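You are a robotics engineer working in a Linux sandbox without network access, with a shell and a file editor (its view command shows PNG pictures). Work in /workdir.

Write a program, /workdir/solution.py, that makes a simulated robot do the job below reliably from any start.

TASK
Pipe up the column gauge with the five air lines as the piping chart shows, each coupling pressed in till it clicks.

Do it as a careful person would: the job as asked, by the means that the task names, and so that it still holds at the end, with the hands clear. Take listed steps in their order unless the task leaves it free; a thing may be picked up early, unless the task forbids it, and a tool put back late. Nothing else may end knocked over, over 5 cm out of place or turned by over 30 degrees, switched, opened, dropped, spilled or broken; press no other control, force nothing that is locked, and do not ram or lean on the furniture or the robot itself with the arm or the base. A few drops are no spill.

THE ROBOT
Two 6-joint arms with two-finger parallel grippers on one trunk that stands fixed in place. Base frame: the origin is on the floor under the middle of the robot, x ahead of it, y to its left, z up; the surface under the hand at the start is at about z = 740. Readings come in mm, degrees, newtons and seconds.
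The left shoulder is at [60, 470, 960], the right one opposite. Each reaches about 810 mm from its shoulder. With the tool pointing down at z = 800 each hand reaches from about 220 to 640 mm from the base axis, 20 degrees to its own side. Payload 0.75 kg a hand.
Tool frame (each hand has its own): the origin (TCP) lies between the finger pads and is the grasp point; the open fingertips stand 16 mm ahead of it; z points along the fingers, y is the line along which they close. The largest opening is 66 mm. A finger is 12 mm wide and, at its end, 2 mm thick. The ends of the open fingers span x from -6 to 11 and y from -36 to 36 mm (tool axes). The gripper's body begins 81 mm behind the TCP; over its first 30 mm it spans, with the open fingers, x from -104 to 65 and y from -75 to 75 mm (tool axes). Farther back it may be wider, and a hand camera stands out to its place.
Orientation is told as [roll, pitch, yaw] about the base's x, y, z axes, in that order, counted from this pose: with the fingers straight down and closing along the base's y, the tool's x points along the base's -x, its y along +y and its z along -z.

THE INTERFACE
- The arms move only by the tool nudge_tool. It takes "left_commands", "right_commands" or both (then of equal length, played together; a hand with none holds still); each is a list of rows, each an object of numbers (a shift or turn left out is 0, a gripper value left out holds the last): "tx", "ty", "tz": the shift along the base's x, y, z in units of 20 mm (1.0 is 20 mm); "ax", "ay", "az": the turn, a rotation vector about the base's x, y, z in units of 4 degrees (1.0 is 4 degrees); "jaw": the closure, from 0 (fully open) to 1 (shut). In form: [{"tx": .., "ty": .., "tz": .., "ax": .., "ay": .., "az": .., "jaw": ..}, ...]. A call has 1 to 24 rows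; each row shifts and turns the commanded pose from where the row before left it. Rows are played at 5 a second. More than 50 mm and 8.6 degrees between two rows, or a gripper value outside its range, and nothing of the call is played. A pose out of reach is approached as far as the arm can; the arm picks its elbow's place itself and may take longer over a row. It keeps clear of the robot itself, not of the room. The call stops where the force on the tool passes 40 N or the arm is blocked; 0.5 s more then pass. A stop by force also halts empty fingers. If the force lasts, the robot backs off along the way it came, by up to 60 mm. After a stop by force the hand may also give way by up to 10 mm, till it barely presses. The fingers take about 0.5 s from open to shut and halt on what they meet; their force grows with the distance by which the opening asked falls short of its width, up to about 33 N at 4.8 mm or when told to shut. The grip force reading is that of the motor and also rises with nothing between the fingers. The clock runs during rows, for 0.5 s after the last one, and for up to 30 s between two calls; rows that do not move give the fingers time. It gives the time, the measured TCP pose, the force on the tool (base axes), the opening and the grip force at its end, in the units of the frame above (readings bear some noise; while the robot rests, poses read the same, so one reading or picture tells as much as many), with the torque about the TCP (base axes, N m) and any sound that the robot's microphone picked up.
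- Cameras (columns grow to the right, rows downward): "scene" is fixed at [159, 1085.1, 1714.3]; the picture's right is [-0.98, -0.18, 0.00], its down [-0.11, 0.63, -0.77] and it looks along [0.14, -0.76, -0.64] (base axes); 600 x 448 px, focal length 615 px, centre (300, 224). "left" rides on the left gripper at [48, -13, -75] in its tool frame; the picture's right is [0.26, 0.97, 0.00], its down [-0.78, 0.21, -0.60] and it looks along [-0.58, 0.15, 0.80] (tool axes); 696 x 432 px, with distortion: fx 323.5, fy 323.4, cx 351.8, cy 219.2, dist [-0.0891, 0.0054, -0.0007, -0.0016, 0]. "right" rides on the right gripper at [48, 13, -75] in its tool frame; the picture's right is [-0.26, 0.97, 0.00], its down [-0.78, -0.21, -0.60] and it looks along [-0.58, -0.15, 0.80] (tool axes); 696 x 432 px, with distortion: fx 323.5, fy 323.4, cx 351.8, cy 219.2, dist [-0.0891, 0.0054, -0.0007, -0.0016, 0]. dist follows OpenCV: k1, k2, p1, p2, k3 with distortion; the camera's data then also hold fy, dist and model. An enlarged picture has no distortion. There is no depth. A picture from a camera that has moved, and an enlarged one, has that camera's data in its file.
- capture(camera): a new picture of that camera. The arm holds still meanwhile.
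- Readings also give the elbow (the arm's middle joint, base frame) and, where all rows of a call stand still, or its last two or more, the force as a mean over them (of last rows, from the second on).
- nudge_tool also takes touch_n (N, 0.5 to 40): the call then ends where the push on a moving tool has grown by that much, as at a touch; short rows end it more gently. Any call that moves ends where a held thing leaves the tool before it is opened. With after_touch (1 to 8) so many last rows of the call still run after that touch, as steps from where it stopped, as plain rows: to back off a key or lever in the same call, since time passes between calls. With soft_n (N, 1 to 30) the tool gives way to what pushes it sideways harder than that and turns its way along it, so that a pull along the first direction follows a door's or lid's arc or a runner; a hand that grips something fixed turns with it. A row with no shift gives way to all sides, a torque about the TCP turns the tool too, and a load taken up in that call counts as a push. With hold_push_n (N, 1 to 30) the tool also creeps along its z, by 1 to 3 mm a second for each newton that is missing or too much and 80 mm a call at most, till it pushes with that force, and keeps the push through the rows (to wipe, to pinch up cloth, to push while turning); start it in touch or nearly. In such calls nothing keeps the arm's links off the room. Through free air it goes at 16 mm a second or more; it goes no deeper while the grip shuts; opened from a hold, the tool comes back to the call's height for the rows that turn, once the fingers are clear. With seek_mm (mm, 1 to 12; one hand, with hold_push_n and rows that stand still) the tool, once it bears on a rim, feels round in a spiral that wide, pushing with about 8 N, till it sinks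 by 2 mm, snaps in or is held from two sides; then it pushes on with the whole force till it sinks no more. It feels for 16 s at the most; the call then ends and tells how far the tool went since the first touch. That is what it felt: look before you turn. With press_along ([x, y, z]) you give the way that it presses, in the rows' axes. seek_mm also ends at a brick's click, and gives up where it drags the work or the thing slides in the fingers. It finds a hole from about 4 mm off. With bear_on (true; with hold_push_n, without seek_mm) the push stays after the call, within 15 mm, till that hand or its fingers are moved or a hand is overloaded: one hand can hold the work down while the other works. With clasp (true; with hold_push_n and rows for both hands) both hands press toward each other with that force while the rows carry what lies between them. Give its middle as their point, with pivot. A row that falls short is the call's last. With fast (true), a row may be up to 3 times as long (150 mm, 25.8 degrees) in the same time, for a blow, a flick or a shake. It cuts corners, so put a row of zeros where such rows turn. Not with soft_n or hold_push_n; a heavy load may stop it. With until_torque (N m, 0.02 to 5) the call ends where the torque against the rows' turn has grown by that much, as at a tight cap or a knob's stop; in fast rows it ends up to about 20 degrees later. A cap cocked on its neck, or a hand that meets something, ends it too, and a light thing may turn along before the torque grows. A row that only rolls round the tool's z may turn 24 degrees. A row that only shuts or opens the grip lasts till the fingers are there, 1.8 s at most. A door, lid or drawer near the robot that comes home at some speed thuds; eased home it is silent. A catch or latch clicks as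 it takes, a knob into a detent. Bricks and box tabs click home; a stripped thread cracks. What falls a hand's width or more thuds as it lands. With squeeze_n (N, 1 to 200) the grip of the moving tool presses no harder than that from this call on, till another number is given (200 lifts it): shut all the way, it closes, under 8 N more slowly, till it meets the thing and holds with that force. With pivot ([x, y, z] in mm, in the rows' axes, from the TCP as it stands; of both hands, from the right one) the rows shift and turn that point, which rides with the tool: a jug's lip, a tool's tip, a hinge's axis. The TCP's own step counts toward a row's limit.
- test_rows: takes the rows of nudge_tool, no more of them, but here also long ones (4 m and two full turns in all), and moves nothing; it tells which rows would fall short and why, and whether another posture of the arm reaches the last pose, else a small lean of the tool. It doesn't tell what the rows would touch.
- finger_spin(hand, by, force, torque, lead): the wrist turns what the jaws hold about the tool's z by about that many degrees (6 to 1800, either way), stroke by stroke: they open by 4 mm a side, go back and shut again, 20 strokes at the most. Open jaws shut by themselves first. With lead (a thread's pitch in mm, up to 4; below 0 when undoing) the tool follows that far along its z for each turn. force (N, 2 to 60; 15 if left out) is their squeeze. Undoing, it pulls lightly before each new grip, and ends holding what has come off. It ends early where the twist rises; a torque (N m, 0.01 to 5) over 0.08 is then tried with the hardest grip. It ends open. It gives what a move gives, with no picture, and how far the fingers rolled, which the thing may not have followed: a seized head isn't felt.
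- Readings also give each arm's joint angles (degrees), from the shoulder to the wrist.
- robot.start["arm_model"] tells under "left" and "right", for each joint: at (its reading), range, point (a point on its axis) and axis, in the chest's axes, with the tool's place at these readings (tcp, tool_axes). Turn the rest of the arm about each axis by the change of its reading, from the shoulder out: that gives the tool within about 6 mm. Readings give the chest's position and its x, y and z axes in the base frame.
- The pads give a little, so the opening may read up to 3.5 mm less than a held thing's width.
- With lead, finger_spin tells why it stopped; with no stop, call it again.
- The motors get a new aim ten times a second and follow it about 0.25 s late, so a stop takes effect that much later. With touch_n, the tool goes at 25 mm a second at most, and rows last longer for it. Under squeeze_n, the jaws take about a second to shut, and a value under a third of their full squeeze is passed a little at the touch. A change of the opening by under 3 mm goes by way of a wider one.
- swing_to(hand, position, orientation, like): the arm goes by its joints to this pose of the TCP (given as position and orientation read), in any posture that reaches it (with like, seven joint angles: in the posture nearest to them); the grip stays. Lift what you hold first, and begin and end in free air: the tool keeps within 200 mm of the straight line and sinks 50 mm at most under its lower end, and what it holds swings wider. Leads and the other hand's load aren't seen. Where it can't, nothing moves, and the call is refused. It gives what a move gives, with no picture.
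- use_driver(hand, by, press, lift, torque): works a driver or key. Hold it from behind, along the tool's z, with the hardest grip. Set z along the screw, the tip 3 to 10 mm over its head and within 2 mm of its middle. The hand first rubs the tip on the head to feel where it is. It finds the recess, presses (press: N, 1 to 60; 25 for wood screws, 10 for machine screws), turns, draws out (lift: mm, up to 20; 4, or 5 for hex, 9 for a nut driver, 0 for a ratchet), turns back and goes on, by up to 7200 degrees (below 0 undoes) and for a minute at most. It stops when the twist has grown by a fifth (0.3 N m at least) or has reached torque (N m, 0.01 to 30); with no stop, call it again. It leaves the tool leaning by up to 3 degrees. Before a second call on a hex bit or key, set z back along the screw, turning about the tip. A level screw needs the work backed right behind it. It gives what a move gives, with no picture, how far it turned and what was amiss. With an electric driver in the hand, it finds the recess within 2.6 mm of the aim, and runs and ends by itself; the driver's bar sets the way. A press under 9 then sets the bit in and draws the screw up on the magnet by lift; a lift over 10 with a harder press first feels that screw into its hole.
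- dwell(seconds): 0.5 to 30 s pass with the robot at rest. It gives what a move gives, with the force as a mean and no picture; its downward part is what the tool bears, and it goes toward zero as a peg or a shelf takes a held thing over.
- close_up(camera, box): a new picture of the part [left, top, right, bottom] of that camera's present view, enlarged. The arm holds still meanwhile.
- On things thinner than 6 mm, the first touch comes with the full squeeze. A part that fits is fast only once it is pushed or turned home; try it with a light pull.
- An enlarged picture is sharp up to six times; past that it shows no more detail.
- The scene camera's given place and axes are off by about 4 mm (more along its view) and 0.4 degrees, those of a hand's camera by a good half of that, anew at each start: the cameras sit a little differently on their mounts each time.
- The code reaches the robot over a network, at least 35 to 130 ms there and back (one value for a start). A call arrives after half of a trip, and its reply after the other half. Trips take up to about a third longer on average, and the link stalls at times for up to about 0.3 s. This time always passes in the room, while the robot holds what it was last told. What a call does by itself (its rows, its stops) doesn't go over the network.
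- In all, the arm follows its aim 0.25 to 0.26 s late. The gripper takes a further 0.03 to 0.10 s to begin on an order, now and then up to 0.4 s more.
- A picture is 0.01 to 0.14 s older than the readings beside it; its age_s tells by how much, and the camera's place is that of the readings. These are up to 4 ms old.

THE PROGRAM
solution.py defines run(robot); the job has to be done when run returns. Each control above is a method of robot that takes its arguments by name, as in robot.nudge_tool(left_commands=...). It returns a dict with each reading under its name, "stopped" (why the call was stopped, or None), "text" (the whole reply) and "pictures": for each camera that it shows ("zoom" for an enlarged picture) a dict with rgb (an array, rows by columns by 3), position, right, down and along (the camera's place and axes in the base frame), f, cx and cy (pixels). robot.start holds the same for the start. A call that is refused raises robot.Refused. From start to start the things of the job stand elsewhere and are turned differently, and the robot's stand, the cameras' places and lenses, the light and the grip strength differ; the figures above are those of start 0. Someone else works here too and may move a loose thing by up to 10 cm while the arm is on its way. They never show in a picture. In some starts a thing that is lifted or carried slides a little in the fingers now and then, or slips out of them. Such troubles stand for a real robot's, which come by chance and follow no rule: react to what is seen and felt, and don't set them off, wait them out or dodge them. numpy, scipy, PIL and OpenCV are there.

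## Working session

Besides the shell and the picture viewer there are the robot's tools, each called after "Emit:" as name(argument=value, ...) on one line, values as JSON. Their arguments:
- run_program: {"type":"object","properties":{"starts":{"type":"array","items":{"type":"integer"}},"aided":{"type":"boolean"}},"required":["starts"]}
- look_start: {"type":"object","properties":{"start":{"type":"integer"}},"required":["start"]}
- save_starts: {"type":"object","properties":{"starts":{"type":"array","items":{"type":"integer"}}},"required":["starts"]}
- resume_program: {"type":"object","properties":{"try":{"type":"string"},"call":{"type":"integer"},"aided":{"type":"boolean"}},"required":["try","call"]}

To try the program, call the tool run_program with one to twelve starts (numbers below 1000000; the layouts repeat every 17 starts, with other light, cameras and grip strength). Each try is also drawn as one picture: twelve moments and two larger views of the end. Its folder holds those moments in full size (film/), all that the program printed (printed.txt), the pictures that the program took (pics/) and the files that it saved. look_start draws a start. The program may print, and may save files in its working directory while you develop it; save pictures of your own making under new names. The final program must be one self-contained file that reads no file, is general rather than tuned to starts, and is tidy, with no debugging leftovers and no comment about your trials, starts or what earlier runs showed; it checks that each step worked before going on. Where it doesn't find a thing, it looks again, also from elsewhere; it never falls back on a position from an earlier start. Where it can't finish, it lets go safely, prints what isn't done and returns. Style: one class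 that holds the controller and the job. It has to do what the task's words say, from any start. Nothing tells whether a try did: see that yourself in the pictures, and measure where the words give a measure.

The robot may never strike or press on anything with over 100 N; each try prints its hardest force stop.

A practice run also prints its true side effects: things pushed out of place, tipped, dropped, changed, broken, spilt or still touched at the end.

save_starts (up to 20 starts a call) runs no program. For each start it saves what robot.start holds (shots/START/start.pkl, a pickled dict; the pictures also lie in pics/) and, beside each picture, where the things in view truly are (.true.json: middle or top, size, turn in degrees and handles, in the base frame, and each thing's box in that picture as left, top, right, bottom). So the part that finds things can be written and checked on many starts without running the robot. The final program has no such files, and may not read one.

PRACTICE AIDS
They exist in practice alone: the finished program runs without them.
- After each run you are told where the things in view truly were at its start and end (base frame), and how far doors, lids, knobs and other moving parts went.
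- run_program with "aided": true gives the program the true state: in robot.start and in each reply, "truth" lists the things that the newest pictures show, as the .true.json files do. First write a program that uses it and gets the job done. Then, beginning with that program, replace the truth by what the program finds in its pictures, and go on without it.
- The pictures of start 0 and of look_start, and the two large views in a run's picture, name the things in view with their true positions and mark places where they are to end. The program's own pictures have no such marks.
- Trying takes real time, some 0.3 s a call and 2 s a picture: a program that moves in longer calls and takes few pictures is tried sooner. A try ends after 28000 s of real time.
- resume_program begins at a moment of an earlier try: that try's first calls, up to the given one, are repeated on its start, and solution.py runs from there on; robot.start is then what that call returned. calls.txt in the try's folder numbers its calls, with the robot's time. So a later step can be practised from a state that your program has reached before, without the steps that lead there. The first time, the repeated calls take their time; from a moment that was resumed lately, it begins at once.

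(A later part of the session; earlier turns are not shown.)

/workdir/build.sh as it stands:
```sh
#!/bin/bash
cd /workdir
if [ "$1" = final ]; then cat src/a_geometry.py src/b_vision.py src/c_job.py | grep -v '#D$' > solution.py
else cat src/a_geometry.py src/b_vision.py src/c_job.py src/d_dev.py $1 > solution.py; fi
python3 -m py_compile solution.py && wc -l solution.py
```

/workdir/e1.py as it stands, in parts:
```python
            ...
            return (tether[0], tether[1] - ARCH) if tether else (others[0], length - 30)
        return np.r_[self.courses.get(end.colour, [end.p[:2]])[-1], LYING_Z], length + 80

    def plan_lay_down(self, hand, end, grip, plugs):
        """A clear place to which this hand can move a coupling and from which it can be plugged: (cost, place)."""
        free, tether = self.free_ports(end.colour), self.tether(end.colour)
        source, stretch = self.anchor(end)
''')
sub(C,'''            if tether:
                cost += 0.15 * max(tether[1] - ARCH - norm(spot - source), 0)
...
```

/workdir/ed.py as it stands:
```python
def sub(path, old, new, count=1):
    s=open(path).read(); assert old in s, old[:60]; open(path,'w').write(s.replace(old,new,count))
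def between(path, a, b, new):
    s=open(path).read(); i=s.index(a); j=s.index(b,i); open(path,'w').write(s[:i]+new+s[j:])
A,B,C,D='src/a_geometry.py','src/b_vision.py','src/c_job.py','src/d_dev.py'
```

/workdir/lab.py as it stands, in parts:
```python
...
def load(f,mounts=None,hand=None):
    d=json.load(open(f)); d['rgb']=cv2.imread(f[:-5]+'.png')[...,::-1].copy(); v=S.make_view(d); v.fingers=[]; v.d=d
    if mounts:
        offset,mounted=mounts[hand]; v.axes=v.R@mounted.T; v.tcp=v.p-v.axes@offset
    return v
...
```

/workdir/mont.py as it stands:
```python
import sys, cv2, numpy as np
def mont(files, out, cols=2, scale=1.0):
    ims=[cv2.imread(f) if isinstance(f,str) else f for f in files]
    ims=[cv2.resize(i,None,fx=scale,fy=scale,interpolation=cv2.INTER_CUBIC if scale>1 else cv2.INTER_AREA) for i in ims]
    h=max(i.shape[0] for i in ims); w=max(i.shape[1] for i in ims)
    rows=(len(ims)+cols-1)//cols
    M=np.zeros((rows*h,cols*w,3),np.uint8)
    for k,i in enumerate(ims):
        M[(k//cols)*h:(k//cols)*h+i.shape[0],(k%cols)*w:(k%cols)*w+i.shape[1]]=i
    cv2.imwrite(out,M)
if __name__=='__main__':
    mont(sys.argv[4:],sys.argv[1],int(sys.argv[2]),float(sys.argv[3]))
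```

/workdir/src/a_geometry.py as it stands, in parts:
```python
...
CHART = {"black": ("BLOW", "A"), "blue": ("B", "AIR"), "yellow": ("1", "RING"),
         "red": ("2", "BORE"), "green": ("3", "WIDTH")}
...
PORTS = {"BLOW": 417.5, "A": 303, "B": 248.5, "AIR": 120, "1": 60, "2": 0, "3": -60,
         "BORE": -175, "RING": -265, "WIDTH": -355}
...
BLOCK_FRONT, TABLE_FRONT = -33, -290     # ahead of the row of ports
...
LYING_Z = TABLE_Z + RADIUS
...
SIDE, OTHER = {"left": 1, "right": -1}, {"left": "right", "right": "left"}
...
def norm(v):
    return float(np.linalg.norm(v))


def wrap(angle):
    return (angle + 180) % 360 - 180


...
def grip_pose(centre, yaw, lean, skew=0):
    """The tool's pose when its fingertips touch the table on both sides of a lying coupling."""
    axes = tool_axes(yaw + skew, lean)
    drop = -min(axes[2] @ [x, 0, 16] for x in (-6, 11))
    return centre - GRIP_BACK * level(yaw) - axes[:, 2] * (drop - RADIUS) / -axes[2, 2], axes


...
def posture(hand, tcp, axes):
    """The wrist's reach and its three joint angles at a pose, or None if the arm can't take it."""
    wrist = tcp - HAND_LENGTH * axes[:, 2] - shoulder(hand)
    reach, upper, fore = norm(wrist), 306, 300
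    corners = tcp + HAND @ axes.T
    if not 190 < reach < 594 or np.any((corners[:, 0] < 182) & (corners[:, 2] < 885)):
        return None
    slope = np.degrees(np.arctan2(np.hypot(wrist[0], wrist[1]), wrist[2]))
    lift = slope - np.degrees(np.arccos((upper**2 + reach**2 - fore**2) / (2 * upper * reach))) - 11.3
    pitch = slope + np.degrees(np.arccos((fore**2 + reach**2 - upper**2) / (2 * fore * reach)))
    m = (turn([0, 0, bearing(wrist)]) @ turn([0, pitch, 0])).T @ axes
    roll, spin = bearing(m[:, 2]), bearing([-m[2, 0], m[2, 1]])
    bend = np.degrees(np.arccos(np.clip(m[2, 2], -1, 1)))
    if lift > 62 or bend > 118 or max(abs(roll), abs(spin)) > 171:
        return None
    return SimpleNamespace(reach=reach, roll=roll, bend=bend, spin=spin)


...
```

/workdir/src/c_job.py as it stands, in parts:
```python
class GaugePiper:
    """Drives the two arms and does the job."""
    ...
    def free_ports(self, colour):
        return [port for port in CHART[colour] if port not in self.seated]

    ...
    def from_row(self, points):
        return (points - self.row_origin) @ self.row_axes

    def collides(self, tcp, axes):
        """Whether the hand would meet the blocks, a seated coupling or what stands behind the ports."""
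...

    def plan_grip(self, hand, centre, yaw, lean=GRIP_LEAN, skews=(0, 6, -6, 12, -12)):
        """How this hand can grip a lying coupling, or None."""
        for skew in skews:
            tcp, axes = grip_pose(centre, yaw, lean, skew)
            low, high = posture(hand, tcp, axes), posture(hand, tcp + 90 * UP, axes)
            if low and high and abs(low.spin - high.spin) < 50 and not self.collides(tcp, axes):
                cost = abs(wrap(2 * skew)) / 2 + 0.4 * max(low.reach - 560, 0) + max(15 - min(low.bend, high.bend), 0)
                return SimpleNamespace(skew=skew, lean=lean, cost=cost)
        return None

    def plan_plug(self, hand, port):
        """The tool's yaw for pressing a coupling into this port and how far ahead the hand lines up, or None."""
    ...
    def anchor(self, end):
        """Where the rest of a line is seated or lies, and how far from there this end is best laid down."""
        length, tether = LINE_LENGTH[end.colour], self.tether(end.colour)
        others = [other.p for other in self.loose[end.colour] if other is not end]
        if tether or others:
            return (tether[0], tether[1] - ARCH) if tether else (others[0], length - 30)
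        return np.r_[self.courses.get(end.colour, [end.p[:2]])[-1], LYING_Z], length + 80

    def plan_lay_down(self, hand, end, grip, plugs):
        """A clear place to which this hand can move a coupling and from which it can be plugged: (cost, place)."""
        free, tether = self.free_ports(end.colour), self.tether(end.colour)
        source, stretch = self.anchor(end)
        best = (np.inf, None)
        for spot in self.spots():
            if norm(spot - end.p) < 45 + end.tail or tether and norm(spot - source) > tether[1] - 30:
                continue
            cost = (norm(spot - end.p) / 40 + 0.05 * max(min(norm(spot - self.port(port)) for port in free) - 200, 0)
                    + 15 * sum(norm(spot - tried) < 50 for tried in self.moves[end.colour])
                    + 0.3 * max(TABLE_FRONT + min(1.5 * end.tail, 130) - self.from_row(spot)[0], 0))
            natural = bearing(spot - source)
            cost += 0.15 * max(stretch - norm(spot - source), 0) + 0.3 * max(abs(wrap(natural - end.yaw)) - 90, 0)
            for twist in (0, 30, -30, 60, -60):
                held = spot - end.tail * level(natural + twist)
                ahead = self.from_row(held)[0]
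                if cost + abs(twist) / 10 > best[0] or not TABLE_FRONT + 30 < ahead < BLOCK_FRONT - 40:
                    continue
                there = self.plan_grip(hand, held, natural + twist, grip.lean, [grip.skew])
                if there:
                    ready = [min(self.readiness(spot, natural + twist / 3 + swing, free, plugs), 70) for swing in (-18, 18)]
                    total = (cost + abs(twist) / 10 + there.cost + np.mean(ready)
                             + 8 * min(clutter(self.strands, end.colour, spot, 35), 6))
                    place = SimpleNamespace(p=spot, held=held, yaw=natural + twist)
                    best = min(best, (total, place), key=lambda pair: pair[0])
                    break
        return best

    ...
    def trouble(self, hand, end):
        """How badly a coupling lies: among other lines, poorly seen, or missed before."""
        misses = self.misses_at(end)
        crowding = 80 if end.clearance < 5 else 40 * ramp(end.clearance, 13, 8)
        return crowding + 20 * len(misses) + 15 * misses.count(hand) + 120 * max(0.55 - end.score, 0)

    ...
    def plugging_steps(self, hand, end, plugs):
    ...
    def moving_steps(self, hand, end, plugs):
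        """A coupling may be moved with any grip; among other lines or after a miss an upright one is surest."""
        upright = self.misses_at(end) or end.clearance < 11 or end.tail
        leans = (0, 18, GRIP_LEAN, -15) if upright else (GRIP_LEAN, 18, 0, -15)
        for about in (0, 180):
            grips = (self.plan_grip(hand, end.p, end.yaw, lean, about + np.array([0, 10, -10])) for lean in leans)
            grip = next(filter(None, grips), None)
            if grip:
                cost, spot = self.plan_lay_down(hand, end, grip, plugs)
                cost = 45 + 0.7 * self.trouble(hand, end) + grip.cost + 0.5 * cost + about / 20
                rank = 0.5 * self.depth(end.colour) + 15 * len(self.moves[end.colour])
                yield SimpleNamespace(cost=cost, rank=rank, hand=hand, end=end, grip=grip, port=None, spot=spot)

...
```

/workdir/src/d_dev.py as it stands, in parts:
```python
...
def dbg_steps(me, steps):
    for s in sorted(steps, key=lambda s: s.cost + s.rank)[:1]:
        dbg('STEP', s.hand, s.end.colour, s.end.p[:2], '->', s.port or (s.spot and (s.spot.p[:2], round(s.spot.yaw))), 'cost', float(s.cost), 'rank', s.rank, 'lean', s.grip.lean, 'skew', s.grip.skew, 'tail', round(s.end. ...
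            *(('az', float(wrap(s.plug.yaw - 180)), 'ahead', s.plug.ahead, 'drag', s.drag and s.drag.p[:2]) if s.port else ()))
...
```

```bash
cd /workdir && grep -E "SURVEY|STEP|FAILED|STOP|REACH|travel|route" runs/021_start19/log.txt | cut -c1-260 | head -50; ls runs/021_start19 | head -80 | tr '\n' ' '
```

```text
SURVEY call 25 t=35 real 53 bla(328,70,-97 s1.00 c12 e3) bla(392,403,78 s0.95 c30 e4) blu(361,-430,-92 s1.00 c30 e12) blu(378,-70,88 s1.00 c9 e4) yel(397,270,81 s0.99 c30 e3) yel(308,-280,-99 s0.90 c30 e12) red(337,388,84 s1.00 c30 e1) red(300,-32,-96 s1.00 c3
STEP left red [337.  388.1] -> 2 cost 44.8 rank 36.2 lean 33 skew 0 tail 0 az -0.4 ahead 130 drag None
  PLUG FAILED 0.0
SURVEY call 123 t=151 real 260 bla(330,71,-100 s0.96 c30 e2) bla(396,405,79 s0.84 c30 e2) blu(360,-432,-91 s0.99 c30 e13) blu(377,-66,93 s0.49 c1 e4) yel(401,273,82 s1.00 c30 e2) yel(306,-281,-99 s0.93 c30 e14) red(398,-43,59 s0.81 c23 e3) gre(347,-275,-92 s0.
STEP right red [397.7 -42.6] -> (array([ 379.3, -508.5]), -71) cost 67.0 rank 0.0 lean 33 skew 0 tail 0
   REACH call 127 right hand out of reach, approached as far as the arm can: row 1 (row 1: joint 6 at its end (1 is at the shoulder); shor
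   REACH call 128 right hand out of reach, approached as far as the arm can: row 1 (row 1: joint 6 at its end (1 is at the shoulder); shor
   REACH call 129 right hand out of reach, approached as far as the arm can: row 1 (row 1: joint 6 at its end (1 is at the shoulder); shor
   REACH call 130 right hand out of reach, approached as far as the arm can: row 1 (row 1: joint 6 at its end (1 is at the shoulder); shor
   REACH call 131 right hand out of reach, approached as far as the arm can: row 1 (row 1: joint 6 at its end (1 is at the shoulder); shor
   REACH call 132 right hand out of reach, approached as far as the arm can: row 1 (row 1: joint 6 at its end (1 is at the shoulder); shor
   REACH call 133 right hand out of reach, approached as far as the arm can: row 1 (row 1: joint 6 at its end (1 is at the shoulder); shor
  PICK FAILED
SURVEY call 146 t=181 real 297 bla(394,403,78 s0.98 c30 e4) bla(327,70,-100 s0.98 c30 e3) blu(355,-428,-91 s1.00 c30 e19) blu(375,-66,93 s0.46 c1 e4) yel(398,271,81 s1.00 c30 e2) yel(300,-277,-99 s0.92 c30 e20) red(395,-44,61 s0.81 c22 e3) red(360,-92,-131 s0.
STEP right red [395.3 -44.4] -> (array([ 379.6, -468.5]), -87) cost 87.1 rank 0.0 lean 0 skew 0 tail 0
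   REACH call 150 right hand out of reach, approached as far as the arm can: row 2 (row 2: joint 6 at its end (1 is at the shoulder); shor
   REACH call 151 right hand out of reach, approached as far as the arm can: row 1 (row 1: joint 6 at its end (1 is at the shoulder); shor
   REACH call 152 right hand out of reach, approached as far as the arm can: row 1 (row 1: joint 6 at its end (1 is at the shoulder); shor
   REACH call 153 right hand out of reach, approached as far as the arm can: row 1 (row 1: joint 6 at its end (1 is at the shoulder); shor
   REACH call 154 right hand out of reach, approached as far as the arm can: row 1 (row 1: joint 6 at its end (1 is at the shoulder); shor
   REACH call 155 right hand out of reach, approached as far as the arm can: row 1 (row 1: joint 6 at its end (1 is at the shoulder); shor
   REACH call 156 right hand out of reach, approached as far as the arm can: row 1 (row 1: joint 6 at its end (1 is at the shoulder); shor
  PICK FAILED
SURVEY call 169 t=209 real 335 bla(324,68,-99 s0.99 c30 e5) bla(392,403,79 s0.95 c30 e4) blu(367,-434,-92 s0.98 c30 e6) blu(373,-71,93 s0.43 c9 e4) yel(396,271,81 s0.99 c30 e3) yel(311,-283,-99 s0.80 c30 e8) red(393,-44,58 s0.94 c22 e4) gre(352,263,98 s0.98 c8
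STEP right red [393.3 -43.9] -> (array([ 379.3, -508.5]), -70) cost 118.3 rank 0.0 lean 0 skew 180 tail 0
SURVEY call 202 t=254 real 426 bla(322,70,-100 s0.99 c30 e7) bla(390,403,79 s0.94 c30 e6) blu(365,-437,-92 s0.98 c30 e8) blu(369,-75,92 s0.95 c9 e7) yel(394,270,81 s1.00 c30 e6) yel(309,-282,-99 s0.84 c30 e10) gre(353,263,97 s0.97 c9 e2) gre(351,-275,-92 s0.85
calls.txt film film.png fit009.jpg fit014.jpg fit028.jpg fit032.jpg fit042.jpg fit044.jpg fit048.jpg fit064.jpg fit126.jpg fit149.jpg fit172.jpg fit176.jpg log.txt map025.jpg map123.jpg map146.jpg map169.jpg map202.jpg pics printed.txt scene108.jpg solution.py state025.pkl state123.pkl state146.pkl state169.pkl state202.pkl 
```

```bash
cd /workdir && python3 - <<'E'
import pickle,glob
s=pickle.load(open(glob.glob('shots/*/start.pkl')[0],'rb'))
for j in s['arm_model']['right']['joints'] if isinstance(s['arm_model']['right'],dict) and 'joints' in s['arm_model']['right'] else [s['arm_model']['right']]: print(j)
E
grep -n "^12[5-9] \|^13[0-3] " runs/021_start19/calls.txt | cut -c1-200 | head; sed -n '/call 123/,/call 146/p' runs/021_start19/log.txt | cut -c1-220
```

```text
{'at': [38.39, -0.86, 0.0, 80.32, -0.03, 101.39, 38.29], 'range': [[-175.0, 175.0], [-104.0, 70.0], [0.0, 0.0], [2.0, 178.0], [-175.0, 175.0], [-105.0, 126.0], [-175.0, 175.0]], 'point': [[60.0, -470.0, -48.1], [60.0, -470.0, 0.0], [60.0, -470.0, 0.0], [103.1, -435.8, 300.9], [257.2, -313.7, 337.4], [334.3, -252.7, 355.7], [333.1, -253.7, 251.0]], 'axis': [[0.0, 0.0, 1.0], [-0.621, 0.7838, 0.0], [0.0, 0.0, 0.0], [-0.621, 0.7838, 0.0], [0.7706, 0.6105, 0.1829], [-0.6209, 0.7839, -0.0005], [-0.0113, -0.0095, -0.9999]], 'slides': [False, False, False, False, False, False, False], 'tcp': [332.1, -254.6, 156.0], 'tool_axes': [[-0.9999, -0.0008, 0.0105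], [-0.0009, 1.0, -0.0095], [-0.0105, -0.0095, -0.9999]]}
125:125 162.9 s nudge_tool
126:126 163.0 s close_up
127:127 164.7 s nudge_tool
128:128 165.5 s nudge_tool
129:129 166.4 s nudge_tool
130:130 167.2 s nudge_tool
131:131 168.2 s nudge_tool
132:132 169.0 s nudge_tool
133:133 169.8 s nudge_tool
SURVEY call 123 t=151 real 260 bla(330,71,-100 s0.96 c30 e2) bla(396,405,79 s0.84 c30 e2) blu(360,-432,-91 s0.99 c30 e13) blu(377,-66,93 s0.49 c1 e4) yel(401,273,82 s1.00 c30 e2) yel(306,-281,-99 s0.93 c30 e14) red(398,-
STEP right red [397.7 -42.6] -> (array([ 379.3, -508.5]), -71) cost 67.0 rank 0.0 lean 33 skew 0 tail 0
   lying 1.00 [-4.2 10.1  0. ]
   fit 0.84 [-0.4 -1.   5. ] 0.7
   REACH call 127 right hand out of reach, approached as far as the arm can: row 1 (row 1: joint 6 at its end (1 is at the shoulder); shor
   REACH call 128 right hand out of reach, approached as far as the arm can: row 1 (row 1: joint 6 at its end (1 is at the shoulder); shor
   REACH call 129 right hand out of reach, approached as far as the arm can: row 1 (row 1: joint 6 at its end (1 is at the shoulder); shor
   REACH call 130 right hand out of reach, approached as far as the arm can: row 1 (row 1: joint 6 at its end (1 is at the shoulder); shor
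   REACH call 131 right hand out of reach, approached as far as the arm can: row 1 (row 1: joint 6 at its end (1 is at the shoulder); shor
   REACH call 132 right hand out of reach, approached as far as the arm can: row 1 (row 1: joint 6 at its end (1 is at the shoulder); shor
   REACH call 133 right hand out of reach, approached as far as the arm can: row 1 (row 1: joint 6 at its end (1 is at the shoulder); shor
   down miss [ -5.8   8.5 -39. ] 3
  PICK FAILED
SURVEY call 146 t=181 real 297 bla(394,403,78 s0.98 c30 e4) bla(327,70,-100 s0.98 c30 e3) blu(355,-428,-91 s1.00 c30 e19) blu(375,-66,93 s0.46 c1 e4) yel(398,271,81 s1.00 c30 e2) yel(300,-277,-99 s0.92 c30 e20) red(395,-
```

```bash
cd /workdir && ./build.sh >/dev/null && python3 - <<'E'
from lab import *
for lean in (33,0):
  for p,yaw in (((397.7,-42.6),59),((393.5,-32.5),59.7),((393.5,-32.5),62),((393.5,-32.5),65)):
    tcp,ax=S.grip_pose(np.r_[p,747],yaw,lean)
    print(lean,p,yaw,S.posture('right',tcp,ax),S.posture('right',tcp+55*S.UP,ax))
E
sed -n 120,135p runs/021_start19/calls.txt; cat runs/021_start19/printed.txt | head -20; ls runs/021_start19/pics | sed -n 1,12p
```

```text
33 (397.7, -42.6) 59 namespace(reach=424.4640924673645, roll=38.83239048682765, bend=np.float64(8.18645513952766), spin=133.51933626082032) namespace(reach=423.38323552414585, roll=20.75176202856906, bend=np.float64(14.595784490906288), spin=151.92876015639095)
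33 (393.5, -32.5) 59.7 namespace(reach=429.7440865294337, roll=34.60878086230527, bend=np.float64(8.655822762238465), spin=138.10591538548647) namespace(reach=428.676542670308, roll=19.10383450596922, bend=np.float64(15.139980087148839), spin=153.92196741107642)
33 (393.5, -32.5) 62 namespace(reach=430.6414638591585, roll=40.9912306981218, bend=np.float64(9.923357467556153), spin=129.34632236809665) namespace(reach=429.5761500869315, roll=24.13833057590934, bend=np.float64(16.04661195948952), spin=146.61057538678781)
33 (393.5, -32.5) 65 namespace(reach=432.183311982017, roll=46.52826031409807, bend=np.float64(11.800040357459094), spin=120.7221522228275) namespace(reach=431.12180817548125, roll=29.568786105227655, bend=np.float64(17.502116740478716), spin=138.2215606986657)
0 (397.7, -42.6) 59 None None
0 (393.5, -32.5) 59.7 None None
0 (393.5, -32.5) 62 namespace(reach=542.24095805367, roll=0.0, bend=np.float64(62.742239858075415), spin=170.5453744603931) namespace(reach=544.5890713106186, roll=0.0, bend=np.float64(69.0462861638953), spin=170.5453744603931)
0 (393.5, -32.5) 65 namespace(reach=542.3207025792902, roll=0.0, bend=np.float64(62.759407922157784), spin=167.50193019788014) namespace(reach=544.6684720507467, roll=0.0, bend=np.float64(69.06283582430382), spin=167.50193019788014)
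120 151.4 s close_up
121 151.5 s close_up
122 151.7 s close_up
123 151.8 s close_up
124 158.4 s nudge_tool
125 162.9 s nudge_tool
126 163.0 s close_up
127 164.7 s nudge_tool
128 165.5 s nudge_tool
129 166.4 s nudge_tool
130 167.2 s nudge_tool
131 168.2 s nudge_tool
132 169.0 s nudge_tool
133 169.8 s nudge_tool
134 170.9 s nudge_tool
135 172.3 s nudge_tool
Traceback (most recent call last):
  File "solution.py", line 1471, in run
    me.run()
    ~~~~~~^^
  File "solution.py", line 1411, in run
    step = self.choose()
  File "solution.py", line 1484, in choose
    end = max(me.loose['red'], key=lambda e: e.p[1])
ValueError: max() iterable argument is empty

000_left.json
000_left.png
000_right.json
000_right.png
000_scene.json
000_scene.png
002_zoom.json
002_zoom.png
003_zoom.json
003_zoom.png
004_zoom.json
004_zoom.png
```

```bash
cd /workdir && python3 - <<'E'
from ed import *
sub(A,'''    return SimpleNamespace(reach=reach, roll=roll, bend=bend, spin=spin)
''','''    twist = max(abs(spin), abs(wrap(roll + spin)) * (bend < 20))     # a straight wrist turns by its last joint alone
    return SimpleNamespace(reach=reach, roll=roll, bend=bend, spin=spin, twist=twist)
''')
sub(C,'skews=(0, 6, -6, 12, -12)','skews=(0, 6, -6, 12, -12, 17, -17)')
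sub(C,'''            if low and high and abs(low.spin - high.spin) < 50 and not self.collides(tcp, axes):''','''            if low and high and low.twist < 166 and abs(low.spin - high.spin) < 50 and not self.collides(tcp, axes):''')
sub(C,'''        return np.r_[self.courses.get(end.colour, [end.p[:2]])[-1], LYING_Z], length + 80
''','''        tip = np.r_[self.courses.get(end.colour, [end.p[:2]])[-1], LYING_Z]
        return tip, min(norm(end.p - tip) + 40, length)
''')
sub(C,'''                cost = 45 + 0.7 * self.trouble(hand, end) + grip.cost + 0.5 * cost + about / 20
''','''                cost = 45 + 0.7 * self.trouble(hand, end) + grip.cost + 0.5 * cost + about / 20
                cost += 40 * (len(self.loose[end.colour]) < len(self.free_ports(end.colour)) == 2)
''')
sub(C,'''                    + 0.3 * max(TABLE_FRONT + min(1.5 * end.tail, 130) - self.from_row(spot)[0], 0))
''','''                    + 0.3 * max(TABLE_FRONT + margin - self.from_row(spot)[0], 0))
''')
sub(C,'''        source, stretch = self.anchor(end)
''','''        source, stretch = self.anchor(end)
        margin = 150 if len(self.loose[end.colour]) < len(free) == 2 else min(1.5 * end.tail, 130)
''')
E
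cat > x/e6.py <<'E'


_choose = GaugePiper.choose
def choose(me):
    for c in CHART:
        if c != 'red': me.loose[c] = []; me.courses.pop(c, None)
    me.crossings = []
    if not me.seated:
        plugs = {(hand, port): me.plan_plug(hand, port) for hand in SIDE for port in PORTS}
        end = max(me.loose['red'], key=lambda e: e.p[1])
        steps = [s for s in me.plugging_steps('left', end, plugs) if s.port == '2']
        if steps:
            steps[0].drag = None; dbg_steps(me, steps); return steps[0]
    if len(me.seated) == 2: raise RuntimeError('done')
    if len(me.seated) == 1 and not me.moves['red'] and len(me.missed_grips) < 3: me.loose['red'] = []
    return _choose(me)
GaugePiper.choose = choose
E
./build.sh x/e6.py
```

```text
1495 solution.py
```

Emit:
run_program(starts=[1,2,18,19,12,7,5,9], aided=true)

```text
start 1: the program ran to its end; ended at 292 s after 241 calls; force stops 0; side effects: none; picture: runs/022_start1/film.png
truly, at the start (base frame, mm): black air line middle [364.0, 326.0, 744.0]; black coupling middle [377.0, 497.0, 747.0], turned -5.0 degrees; black coupling middle [335.0, 158.0, 747.0], turned -27.0 degrees; blue air line middle [323.0, 1.0, 743.0]; blue coupling middle [289.0, 179.0, 747.0], turned 9.0 degrees; blue coupling middle [357.0, -177.0, 747.0], turned 9.0 degrees; yellow air line middle [432.0, 27.0, 742.0]; yellow coupling middle [468.0, 306.0, 747.0], turned -12.0 degrees; yellow coupling middle [397.0, -252.0, 747.0], turned -12.0 degrees; red air line middle [416.0, 214.0, 744.0]; red coupling middle [452.0, 422.0, 747.0], turned -14.0 degrees; red coupling middle [358.0, 12.0, 747.0], turned -61.0 degrees; green air line middle [380.0, 174.0, 742.0]; green coupling middle [331.0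, 439.0, 747.0], turned 3.0 degrees; green coupling middle [405.0, -95.0, 747.0], turned 0.0 degrees
truly, at the end (base frame, mm): black air line middle [364.0, 326.0, 744.0]; black coupling middle [377.0, 497.0, 747.0], turned -4.0 degrees; black coupling middle [335.0, 158.0, 747.0], turned -28.0 degrees; blue air line middle [323.0, 1.0, 743.0]; blue coupling middle [289.0, 179.0, 747.0], turned 9.0 degrees; blue coupling middle [357.0, -177.0, 747.0], turned 9.0 degrees; yellow air line middle [434.0, 28.0, 742.0]; yellow coupling middle [468.0, 307.0, 747.0], turned 171.0 degrees; yellow coupling middle [397.0, -250.0, 747.0], turned -5.0 degrees; red air line middle [565.0, -17.0, 887.0]; red coupling middle [540.0, 80.0, 789.0], turned 6.0 degrees; green air line middle [376.0, 173.0, 742.0]; green coupling middle [331.0, 439.0, 747.0], turned 3.0 degrees; green coupling middle [401.0, -96.0, 747.0], turned 4.0 degrees
Traceback (most recent call last):
  File "solution.py", line 1475, in run
    me.run()
    ~~~~~~^^
  File "solution.py", line 1415, in run
    step = self.choose()
  File "solution.py", line 1492, in choose
    if len(me.seated) == 2: raise RuntimeError('done')
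                            ^^^^^^^^^^^^^^^^^^^^^^^^^^
RuntimeError: done

start 2: the program ran to its end; ended at 273 s after 226 calls; force stops 0; side effects: none; picture: runs/022_start2/film.png
truly, at the start (base frame, mm): black air line middle [363.0, 237.0, 743.0]; black coupling middle [394.0, 406.0, 747.0], turned -19.0 degrees; black coupling middle [331.0, 69.0, 747.0], turned -15.0 degrees; blue air line middle [377.0, -252.0, 743.0]; blue coupling middle [382.0, -70.0, 747.0], turned -3.0 degrees; blue coupling middle [373.0, -433.0, 747.0], turned -3.0 degrees; yellow air line middle [359.0, -6.0, 742.0]; yellow coupling middle [399.0, 273.0, 747.0], turned -15.0 degrees; yellow coupling middle [319.0, -284.0, 747.0], turned -14.0 degrees; red air line middle [321.0, 178.0, 743.0]; red coupling middle [338.0, 389.0, 747.0], turned -6.0 degrees; red coupling middle [304.0, -32.0, 747.0], turned -6.0 degrees; green air line middle [370.0, -6.0, 744.0]; green coupling middle [357.0, 264.0, 747.0], turned -82.0 degrees; green coupling middle [359.0, -277.0, 747.0], turned -5.0 degrees
truly, at the end (base frame, mm): black air line middle [368.0, 236.0, 743.0]; black coupling middle [402.0, 404.0, 747.0], turned 172.0 degrees; black coupling middle [338.0, 67.0, 747.0], turned -9.0 degrees; blue air line middle [379.0, -246.0, 743.0]; blue coupling middle [383.0, -64.0, 747.0], turned 179.0 degrees; blue coupling middle [378.0, -427.0, 747.0], turned 0.0 degrees; yellow air line middle [359.0, -6.0, 742.0]; yellow coupling middle [400.0, 273.0, 747.0], turned 169.0 degrees; yellow coupling middle [319.0, -284.0, 747.0], turned -7.0 degrees; red air line middle [485.0, -74.0, 807.0]; red coupling middle [490.0, -20.0, 789.0], turned 2.0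 degrees; red coupling middle [490.0, -195.0, 789.0], turned 9.0 degrees; green air line middle [369.0, -4.0, 744.0]; green coupling middle [355.0, 267.0, 747.0], turned -167.0 degrees; green coupling middle [360.0, -275.0, 747.0], turned 136.0 degrees
Traceback (most recent call last):
  File "solution.py", line 1475, in run
    me.run()
    ~~~~~~^^
  File "solution.py", line 1415, in run
    step = self.choose()
  File "solution.py", line 1492, in choose
    if len(me.seated) == 2: raise RuntimeError('done')
                            ^^^^^^^^^^^^^^^^^^^^^^^^^^
RuntimeError: done

start 18: the program ran to its end; ended at 245 s after 205 calls; force stops 0; side effects: none; picture: runs/022_start18/film.png
truly, at the start (base frame, mm): black air line middle [364.0, 326.0, 744.0]; black coupling middle [377.0, 497.0, 747.0], turned -5.0 degrees; black coupling middle [335.0, 158.0, 747.0], turned -27.0 degrees; blue air line middle [323.0, 1.0, 743.0]; blue coupling middle [289.0, 180.0, 747.0], turned 9.0 degrees; blue coupling middle [357.0, -177.0, 747.0], turned 9.0 degrees; yellow air line middle [432.0, 27.0, 742.0]; yellow coupling middle [467.0, 306.0, 747.0], turned -12.0 degrees; yellow coupling middle [397.0, -252.0, 747.0], turned -12.0 degrees; red air line middle [415.0, 214.0, 744.0]; red coupling middle [452.0, 422.0, 747.0], turned -14.0 degrees; red coupling middle [358.0, 12.0, 747.0], turned -61.0 degrees; green air line middle [380.0, 174.0, 742.0]; green coupling middle [331.0, 440.0, 747.0], turned 3.0 degrees; green coupling middle [406.0, -94.0, 747.0], turned 0.0 degrees
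truly, at the end (base frame, mm): black air line middle [364.0, 326.0, 744.0]; black coupling middle [377.0, 497.0, 747.0], turned -5.0 degrees; black coupling middle [335.0, 158.0, 747.0], turned -27.0 degrees; blue air line middle [322.0, 1.0, 743.0]; blue coupling middle [288.0, 180.0, 747.0], turned 26.0 degrees; blue coupling middle [357.0, -177.0, 747.0], turned 169.0 degrees; yellow air line middle [428.0, 23.0, 742.0]; yellow coupling middle [468.0, 302.0, 747.0], turned 170.0 degrees; yellow coupling middle [398.0, -257.0, 747.0], turned 0.0 degrees; red air line middle [578.0, -22.0, 880.0]; red coupling middle [540.0, 80.0, 789.0], turned 6.0 degrees; red coupling middle [540.0, -95.0, 789.0], turned 149.0 degrees; green air line middle [380.0, 174.0, 742.0]; green coupling middle [331.0, 440.0, 747.0], turned 4.0 degrees; green coupling middle [403.0, -95.0, 747.0], turned -3.0 degrees
Traceback (most recent call last):
  File "solution.py", line 1475, in run
    me.run()
    ~~~~~~^^
  File "solution.py", line 1415, in run
    step = self.choose()
  File "solution.py", line 1492, in choose
    if len(me.seated) == 2: raise RuntimeError('done')
                            ^^^^^^^^^^^^^^^^^^^^^^^^^^
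RuntimeError: done

start 19: the program ran to its end; ended at 293 s after 236 calls; force stops 0; side effects: none; picture: runs/022_start19/film.png
truly, at the start (base frame, mm): black air line middle [363.0, 237.0, 743.0]; black coupling middle [394.0, 406.0, 747.0], turned -19.0 degrees; black coupling middle [331.0, 69.0, 747.0], turned -15.0 degrees; blue air line middle [377.0, -252.0, 743.0]; blue coupling middle [382.0, -70.0, 747.0], turned -3.0 degrees; blue coupling middle [373.0, -433.0, 747.0], turned -3.0 degrees; yellow air line middle [359.0, -6.0, 742.0]; yellow coupling middle [399.0, 273.0, 747.0], turned -15.0 degrees; yellow coupling middle [319.0, -284.0, 747.0], turned -14.0 degrees; red air line middle [321.0, 178.0, 743.0]; red coupling middle [338.0, 389.0, 747.0], turned -6.0 degrees; red coupling middle [304.0, -32.0, 747.0], turned -6.0 degrees; green air line middle [370.0, -6.0, 744.0]; green coupling middle [357.0, 264.0, 747.0], turned -82.0 degrees; green coupling middle [359.0, -277.0, 747.0], turned -5.0 degrees
truly, at the end (base frame, mm): black air line middle [366.0, 237.0, 743.0]; black coupling middle [395.0, 406.0, 747.0], turned 171.0 degrees; black coupling middle [345.0, 66.0, 747.0], turned -4.0 degrees; blue air line middle [377.0, -250.0, 743.0]; blue coupling middle [382.0, -69.0, 747.0], turned -179.0 degrees; blue coupling middle [373.0, -431.0, 747.0], turned -1.0 degrees; yellow air line middle [358.0, -6.0, 742.0]; yellow coupling middle [399.0, 273.0, 747.0], turned -9.0 degrees; yellow coupling middle [320.0, -285.0, 747.0], turned 8.0 degrees; red air line middle [538.0, -100.0, 815.0]; red coupling middle [490.0, -20.0, 790.0], turned -1.0 degrees; red coupling middle [490.0, -195.0, 789.0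], turned -82.0 degrees; green air line middle [367.0, -7.0, 744.0]; green coupling middle [355.0, 264.0, 747.0], turned 7.0 degrees; green coupling middle [360.0, -279.0, 747.0], turned 179.0 degrees
Traceback (most recent call last):
  File "solution.py", line 1475, in run
    me.run()
    ~~~~~~^^
  File "solution.py", line 1415, in run
    step = self.choose()
  File "solution.py", line 1492, in choose
    if len(me.seated) == 2: raise RuntimeError('done')
                            ^^^^^^^^^^^^^^^^^^^^^^^^^^
RuntimeError: done

start 12: the program ran to its end; ended at 239 s after 237 calls; force stops 0; side effects: none; picture: runs/022_start12/film.png
truly, at the start (base frame, mm): black air line middle [286.0, 245.0, 743.0]; black coupling middle [284.0, 417.0, 747.0], turned -2.0 degrees; black coupling middle [288.0, 74.0, 747.0], turned -2.0 degrees; blue air line middle [405.0, -182.0, 745.0]; blue coupling middle [449.0, -8.0, 747.0], turned 166.0 degrees; blue coupling middle [386.0, -362.0, 747.0], turned -6.0 degrees; yellow air line middle [458.0, -18.0, 742.0]; yellow coupling middle [472.0, 263.0, 747.0], turned -5.0 degrees; yellow coupling middle [445.0, -299.0, 747.0], turned -5.0 degrees; red air line middle [399.0, 126.0, 744.0]; red coupling middle [351.0, 331.0, 747.0], turned 6.0 degrees; red coupling middle [436.0, -79.0, 747.0], turned -178.0 degrees; green air line middle [392.0, 25.0, 742.0]; green coupling middle [430.0, 293.0, 747.0], turned -8.0 degrees; green coupling middle [354.0, -243.0, 747.0], turned -14.0 degrees
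truly, at the end (base frame, mm): black air line middle [286.0, 245.0, 743.0]; black coupling middle [284.0, 417.0, 747.0], turned -2.0 degrees; black coupling middle [288.0, 74.0, 747.0], turned -2.0 degrees; blue air line middle [399.0, -182.0, 744.0]; blue coupling middle [439.0, -8.0, 748.0], turned -46.0 degrees; blue coupling middle [381.0, -362.0, 747.0], turned 174.0 degrees; yellow air line middle [458.0, -18.0, 742.0]; yellow coupling middle [472.0, 263.0, 747.0], turned -6.0 degrees; yellow coupling middle [445.0, -299.0, 747.0], turned 179.0 degrees; red air line middle [433.0, -18.0, 816.0]; red coupling middle [540.0, -20.0, 789.0], turned -9.0 degrees; red coupling middle [445.0, -76.0, 747.0], turned 47.0 degrees; green air line middle [391.0, 25.0, 742.0]; green coupling middle [430.0, 293.0, 747.0], turned -7.0 degrees; green coupling middle [354.0, -243.0, 747.0], turned -13.0 degrees
Not done: the black line is not in port BLOW or A.
Not done: the blue line is not in port B or AIR.
Not done: the yellow line is not in port 1 or RING.
Not done: the red line is not in port BORE.
Not done: the green line is not in port 3 or WIDTH.
RESULT 1 misses 1 0

start 7: the program ran to its end; ended at 178 s after 187 calls; force stops 0; side effects: none; picture: runs/022_start7/film.png
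truly, at the start (base frame, mm): black air line middle [315.0, 355.0, 743.0]; black coupling middle [365.0, 518.0, 747.0], turned -19.0 degrees; black coupling middle [264.0, 191.0, 747.0], turned -20.0 degrees; blue air line middle [370.0, -323.0, 743.0]; blue coupling middle [383.0, -142.0, 747.0], turned -3.0 degrees; blue coupling middle [358.0, -504.0, 747.0], turned -5.0 degrees; yellow air line middle [374.0, -54.0, 744.0]; yellow coupling middle [299.0, 212.0, 747.0], turned 26.0 degrees; yellow coupling middle [382.0, -334.0, 747.0], turned -179.0 degrees; red air line middle [381.0, 98.0, 744.0]; red coupling middle [405.0, 303.0, 747.0], turned -14.0 degrees; red coupling middle [429.0, -103.0, 747.0], turned 20.0 degrees; green air line middle [316.0, -47.0, 742.0]; green coupling middle [328.0, 224.0, 747.0], turned -4.0 degrees; green coupling middle [305.0, -319.0, 747.0], turned -5.0 degrees
truly, at the end (base frame, mm): black air line middle [315.0, 355.0, 743.0]; black coupling middle [365.0, 518.0, 747.0], turned -19.0 degrees; black coupling middle [264.0, 191.0, 747.0], turned -20.0 degrees; blue air line middle [369.0, -323.0, 743.0]; blue coupling middle [376.0, -141.0, 747.0], turned -4.0 degrees; blue coupling middle [358.0, -504.0, 747.0], turned 169.0 degrees; yellow air line middle [389.0, -49.0, 745.0]; yellow coupling middle [306.0, 196.0, 747.0], turned 40.0 degrees; yellow coupling middle [378.0, -324.0, 747.0], turned 178.0 degrees; red air line middle [455.0, 6.0, 772.0]; red coupling middle [490.0, -20.0, 789.0], turned 5.0 degrees; red coupling middle [443.0, -100.0, 747.0], turned -153.0 degrees; green air line middle [316.0, -47.0, 742.0]; green coupling middle [329.0, 224.0, 747.0], turned 127.0 degrees; green coupling middle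 [305.0, -319.0, 747.0], turned -3.0 degrees
Not done: the black line is not in port BLOW or A.
Not done: the blue line is not in port B or AIR.
Not done: the yellow line is not in port 1 or RING.
Not done: the red line is not in port BORE.
Not done: the green line is not in port 3 or WIDTH.
RESULT 1 misses 0 0

start 5: the program ran to its end; ended at 379 s after 342 calls; force stops 1, the hardest at 40 N; side effects: none; picture: runs/022_start5/film.png
truly, at the start (base frame, mm): black air line middle [346.0, 295.0, 743.0]; black coupling middle [369.0, 465.0, 747.0], turned -7.0 degrees; black coupling middle [325.0, 124.0, 747.0], turned -6.0 degrees; blue air line middle [307.0, -182.0, 743.0]; blue coupling middle [323.0, -2.0, 747.0], turned -11.0 degrees; blue coupling middle [292.0, -363.0, 747.0], turned -9.0 degrees; yellow air line middle [450.0, -27.0, 742.0]; yellow coupling middle [468.0, 254.0, 747.0], turned -6.0 degrees; yellow coupling middle [432.0, -308.0, 747.0], turned -6.0 degrees; red air line middle [329.0, -86.0, 745.0]; red coupling middle [346.0, 29.0, 747.0], turned -84.0 degrees; red coupling middle [376.0, -252.0, 747.0], turned 171.0 degrees; green air line middle [404.0, 59.0, 744.0]; green coupling middle [433.0, 328.0, 747.0], turned -7.0 degrees; green coupling middle [414.0, -207.0, 747.0], turned -154.0 degrees
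truly, at the end (base frame, mm): black air line middle [346.0, 295.0, 743.0]; black coupling middle [369.0, 465.0, 747.0], turned -7.0 degrees; black coupling middle [325.0, 124.0, 747.0], turned -5.0 degrees; blue air line middle [311.0, -185.0, 746.0]; blue coupling middle [338.0, -6.0, 747.0], turned 164.0 degrees; blue coupling middle [304.0, -366.0, 747.0], turned -4.0 degrees; yellow air line middle [451.0, -27.0, 742.0]; yellow coupling middle [468.0, 254.0, 747.0], turned -4.0 degrees; yellow coupling middle [432.0, -308.0, 747.0], turned 60.0 degrees; red air line middle [549.0, -97.0, 798.0]; red coupling middle [541.0, -19.0, 796.0], turned -32.0 degrees; red coupling middle [540.0, -195.0, 789.0], turned 139.0 degrees; green air line middle [474.0, 15.0, 761.0]; green coupling middle [433.0, 253.0, 747.0], turned 166.0 degrees; green coupling middle [451.0, -217.0, 747.0], turned -23.0 degrees
Not done: the black line is not in port BLOW or A.
Not done: the blue line is not in port B or AIR.
Not done: the yellow line is not in port 1 or RING.
Not done: the red line is not in port 2.
Not done: the green line is not in port 3 or WIDTH.
RESULT 1 misses 0 1

start 9: the program ran to its end; ended at 322 s after 253 calls; force stops 0; side effects: none; picture: runs/022_start9/film.png
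truly, at the start (base frame, mm): black air line middle [334.0, 140.0, 743.0]; black coupling middle [343.0, 311.0, 747.0], turned -5.0 degrees; black coupling middle [334.0, -32.0, 747.0], turned 1.0 degrees; blue air line middle [392.0, -306.0, 745.0]; blue coupling middle [326.0, -138.0, 747.0], turned -69.0 degrees; blue coupling middle [466.0, -471.0, 747.0], turned 20.0 degrees; yellow air line middle [452.0, -38.0, 742.0]; yellow coupling middle [458.0, 244.0, 747.0], turned -4.0 degrees; yellow coupling middle [445.0, -319.0, 747.0], turned -4.0 degrees; red air line middle [366.0, -110.0, 744.0]; red coupling middle [440.0, 81.0, 747.0], turned 2.0 degrees; red coupling middle [347.0, -319.0, 747.0], turned 1.0 degrees; green air line middle [385.0, -72.0, 742.0]; green coupling middle [391.0, 199.0, 747.0], turned -4.0 degrees; green coupling middle [368.0, -341.0, 747.0], turned -7.0 degrees
truly, at the end (base frame, mm): black air line middle [334.0, 140.0, 743.0]; black coupling middle [343.0, 311.0, 747.0], turned -5.0 degrees; black coupling middle [334.0, -32.0, 747.0], turned 1.0 degrees; blue air line middle [476.0, -242.0, 757.0]; blue coupling middle [404.0, -110.0, 748.0], turned 70.0 degrees; blue coupling middle [448.0, -413.0, 747.0], turned 168.0 degrees; yellow air line middle [454.0, -38.0, 742.0]; yellow coupling middle [458.0, 244.0, 747.0], turned -2.0 degrees; yellow coupling middle [465.0, -319.0, 747.0], turned 5.0 degrees; red air line middle [521.0, -175.0, 792.0]; red coupling middle [540.0, -120.0, 789.0], turned 88.0 degrees; red coupling middle [540.0, -295.0, 789.0], turned 175.0 degrees; green air line middle [385.0, -72.0, 742.0]; green coupling middle [391.0, 199.0, 747.0], turned -4.0 degrees; green coupling middle [367.0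, -341.0, 747.0], turned -10.0 degrees
Traceback (most recent call last):
  File "solution.py", line 1475, in run
    me.run()
    ~~~~~~^^
  File "solution.py", line 1415, in run
    step = self.choose()
  File "solution.py", line 1492, in choose
    if len(me.seated) == 2: raise RuntimeError('done')
                            ^^^^^^^^^^^^^^^^^^^^^^^^^^
RuntimeError: done
```

```bash
cd /workdir && for s in 1 2 18 19 12 7 5 9; do echo "== $s"; grep -E "STEP|FAILED|STOP|REACH|travel|route|hose|width|HEARD|again|swept" runs/022_start$s/log.txt | cut -c1-150 | tail -n +3; done
```

```text
== 1
STEP right red [382.1  44.3] -> (array([ 446.2, -211.7]), -80) cost 84.4 rank 0.0 lean -15 skew 0 tail 181
   hose [0.7 6.1 0. ]
   hose [0.7 2.5 0. ]
   width 2.3
STEP right red [415.5 -85.6] -> (array([ 306.1, -131.8]), -139) cost 62.2 rank 15.0 lean 0 skew 0 tail 0
   width 12.2
STEP right red [ 312.6 -138.8] -> BORE cost 0.0 rank 18 lean 33 skew 0 tail 0 az 0.0 ahead 130 drag None
   width 12.7
== 2
STEP right red [260.2  29.9] -> (array([ 279. , -188.6]), -141) cost 72.9 rank 0.0 lean 0 skew 0 tail 125
   hose [ 0.2 11.1  0. ]
   hose [0.8 8.  0. ]
   width 2.1
STEP right red [ 334.2 -139.5] -> BORE cost 26.1 rank 18 lean 33 skew 0 tail 0 az -0.4 ahead 130 drag None
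   width 12.8
== 18
STEP right red [376.5   8.7] -> (array([ 441.8, -208.2]), -79) cost 76.0 rank 0.0 lean 0 skew 0 tail 105
   hose [-0.2  2.2  0. ]
   hose [ 0.4 -2.   0. ]
   width 2.2
STEP right red [ 420.5 -158.9] -> BORE cost 18.9 rank 18 lean 33 skew 17 tail 0 az 0.5 ahead 130 drag None
   width 12.5
== 19
STEP right red [283.6   9.7] -> (array([ 276.4, -187.8]), -141) cost 75.0 rank 0.0 lean 0 skew 0 tail 147
   hose [-0.7  7.6  0. ]
   hose [-1.1  5.   0. ]
   width 2.2
STEP right red [ 353.1 -130.5] -> (array([ 276.9, -107.8]), -157) cost 76.6 rank 15.0 lean 0 skew 0 tail 0
   width 12.5
STEP right red [ 269.5 -112. ] -> BORE cost 0.0 rank 18 lean 33 skew 0 tail 0 az -0.4 ahead 130 drag None
   width 12.7
== 12
   STOP call 42 stopped in row 8 (left hand): the held thing left the tool; the commanded pose is now the measured one
  PICK FAILED
STEP left red [348.4 330.7] -> 2 cost 77.4 rank 54.7 lean 33 skew 0 tail 0 az -10.1 ahead 130 drag None
   width 12.8
== 7
== 5
STEP left red [415.5  45.4] -> (array([305.4,  10.5]), 140) cost 64.8 rank 0.0 lean 0 skew 0 tail 48
   hose [-2.7 -0.8  0. ]
   hose [-5.  -3.9  0. ]
   width 2.8
STEP right red [309.7  33. ] -> 2 cost 14.1 rank 18 lean 33 skew -12 tail 0 az 0.2 ahead 130 drag None
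   width 12.3
   again 12.7
  PLUG FAILED 12.7
   STOP call 245 stopped in row 3 (right hand): the force on the tool passed its limit at 40 N (the readings are from after the
   STOP call 246 stopped in row 3 (right hand): the held thing left the tool; the commanded pose is now the measured one
== 9
   swept -1
STEP right red [410.5 -72.4] -> (array([ 328.4, -126.7]), 141) cost 81.6 rank 0.0 lean 0 skew 0 tail 51
   hose [-7.3  0.5  0. ]
   hose [-8.4 -0.2  0. ]
   width 2.4
STEP right red [ 310.  -102.5] -> 2 cost 0.0 rank 18 lean 33 skew 0 tail 0 az -0.7 ahead 130 drag None
   width 12.9
```

```bash
cd /workdir && sed -n '/STEP right red \[309/,$p' runs/022_start5/log.txt | cut -c1-150 | grep -v "      pr" | head -60; ls runs/022_start5 | tr '\n' ' '
```

```text
STEP right red [309.7  33. ] -> 2 cost 14.1 rank 18 lean 33 skew -12 tail 0 az 0.2 ahead 130 drag None
   lying 0.99 [ -1.6 -14.4   0. ]
   fit 0.61 [  0.3  -1.3 -12.6] 0.9
   down miss [-0.1 -0.5  0.6] 0
   fit 0.53 [-4.8  0.9  2.7] 0.9
   fit 0.68 [-7.2  1.8  0.5] 1.3
   down miss [ 0.8 -0.2  0.7] 0
   touch [-2.1 -1.3  2.7] True [-1.3, -0.9, 1.2]
   width 12.3
   held 0.77 [ 2.6 -0.8 15.7] [-0.5 52.4  0.2]
   nut 0.99 [-1.8 -2.4  0.3] [-3.2 -2.3  2.7]
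   port off [-9.1  3.5  3.3] [-2.6 -1.8 -0.1]
   down miss [ 0.   0.3 -0.1] 0
   drift 0.75 [-0.4 -0.2  0.9] [ 0.2  0.7 -0. ]
   nut 0.94 [ 1.8 -0.8  0.5] [-3.1 -2.3  3.1]
   down miss [0.1 0.6 1.3] 2
      in [ 0.1 -2.   0.2] [-2.  -2.8  0.6]
      in [-0.4  0.4 -1. ] [-1.8 -2.8  0.4]
      in [ 0.7  1.1 -2.2] [-1.2 -2.9  1.8]
      in [ 1.2  1.1 -2.5] [-3.4 -4.5  4.4]
      in [ 1.2 -0.2 -4.3] [2.1 3.  2.9]
      in [ 1.5 -0.  -5.5] [-1.2 -2.5  5.2]
      in [ 1.4 -0.5 -7.1] [3.2 4.1 4. ]
   press False 3 [ 0.1  0.3 -3.1] [ 0.3  1.4 13.1]
   held 0.50 [ 2.8 -0.9 16.8] [-1.2 62.9  0.7]
   socket [ -2.8  -0.2 -10.9]
   down miss [-1.   0.5 -2.8] 3
   down miss [ 1.5 -0.  -1.8] 3
   top [ 1.7  0.6 -6.6] [-2.1 -3.6  4.9]
   press False 8 [ 6.  -0.7 -3.6] [-0.2 -1.6 23.9]
   down miss [-0.2  0.4  1.7] 1
   down miss [ 0.2  0.1 -2.2] 0
   top [0.8 0.1 4.5] [-1.2 -1.5  1.6]
   press False 5 [-2.4 -4.5 -9.1] [ 3.2  5.  13.8]
   down miss [0.8 0.6 1.2] 3
   again 12.7
   held 0.43 [ 1.4 -1.4 19.3] [-1.1 60.   0.6]
  PLUG FAILED 12.7
   STOP call 245 stopped in row 3 (right hand): the force on the tool passed its limit at 40 N (the readings are from after the
   STOP call 246 stopped in row 3 (right hand): the held thing left the tool; the commanded pose is now the measured one
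SURVEY call 260 t=316 real 958 bla(333,129,-85 s1.00 c30 e9) bla(378,469,71 s1.00 c30 e10) blu(348,-3,73 s1.00 c30 e7) blu(315,-355,-93 s0.93 c30 e14)
SURVEY call 270 t=324 real 979 bla(382,462,82 s1.00 c30 e13) bla(331,122,-85 s0.98 c30 e6) blu(350,-8,73 s0.97 c30 e12) blu(318,-366,-92 s0.94 c30 e14
SURVEY call 280 t=331 real 998 bla(384,458,82 s0.99 c30 e16) bla(334,123,-86 s0.95 c30 e9) blu(354,-8,73 s1.00 c30 e16) blu(317,-365,-92 s0.95 c30 e13
SURVEY call 290 t=339 real 1018 bla(332,128,-86 s1.00 c30 e8) bla(381,464,81 s0.99 c30 e12) blu(349,-3,73 s0.99 c30 e12) blu(317,-357,-92 s0.95 c30 e1
SURVEY call 300 t=346 real 1038 bla(326,133,-85 s1.00 c30 e9) bla(452,263,128 s0.45 c3 e188) blu(342,-2,73 s1.00 c30 e6) blu(317,-363,-93 s0.93 c30 e1
SURVEY call 310 t=353 real 1058 bla(379,467,71 s1.00 c30 e10) bla(333,128,-86 s1.00 c30 e9) blu(350,-4,73 s1.00 c30 e12) blu(317,-354,-93 s0.93 c30 e1
SURVEY call 320 t=360 real 1077 bla(383,458,82 s0.99 c30 e16) bla(333,121,-84 s0.97 c30 e9) blu(352,-9,73 s0.98 c30 e14) blu(319,-370,-92 s0.91 c30 e1
SURVEY call 330 t=367 real 1097 bla(383,461,82 s1.00 c30 e14) bla(333,122,-84 s0.92 c30 e8) blu(351,-9,73 s0.98 c30 e14) blu(319,-365,-92 s0.96 c30 e1
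SURVEY call 342 t=379 real 1120 bla(332,127,-84 s0.99 c30 e8) bla(381,464,81 s0.98 c30 e12) blu(349,-5,73 s0.98 c30 e11) blu(320,-363,-93 s0.93 c30 e1
RESULT 1 misses 0 1
calls.txt film film.png fit009.jpg fit014.jpg fit028.jpg fit033.jpg fit042.jpg fit044.jpg fit047.jpg fit066.jpg fit140.jpg fit144.jpg fit153.jpg fit155.jpg fit158.jpg fit177.jpg fit243.jpg log.txt lost105.jpg lost108.jpg map025.jpg map102.jpg map137.jpg map260.jpg map270.jpg map280.jpg map290.jpg map300.jpg map310.jpg map320.jpg map330.jpg map342.jpg pics printed.txt scene244.jpg solution.py state025.pkl state102.pkl state137.pkl state260.pkl state270.pkl state280.pkl state290.pkl state300.pkl state310.pkl state320.pkl state330.pkl state342.pkl 
```

```bash
cd /workdir && python3 mont.py v/m.jpg 3 0.75 runs/022_start5/{fit158.jpg,fit177.jpg,fit243.jpg,scene244.jpg,map137.jpg,map260.jpg}
```

```text
(no output)
```

View /workdir/v/m.jpg

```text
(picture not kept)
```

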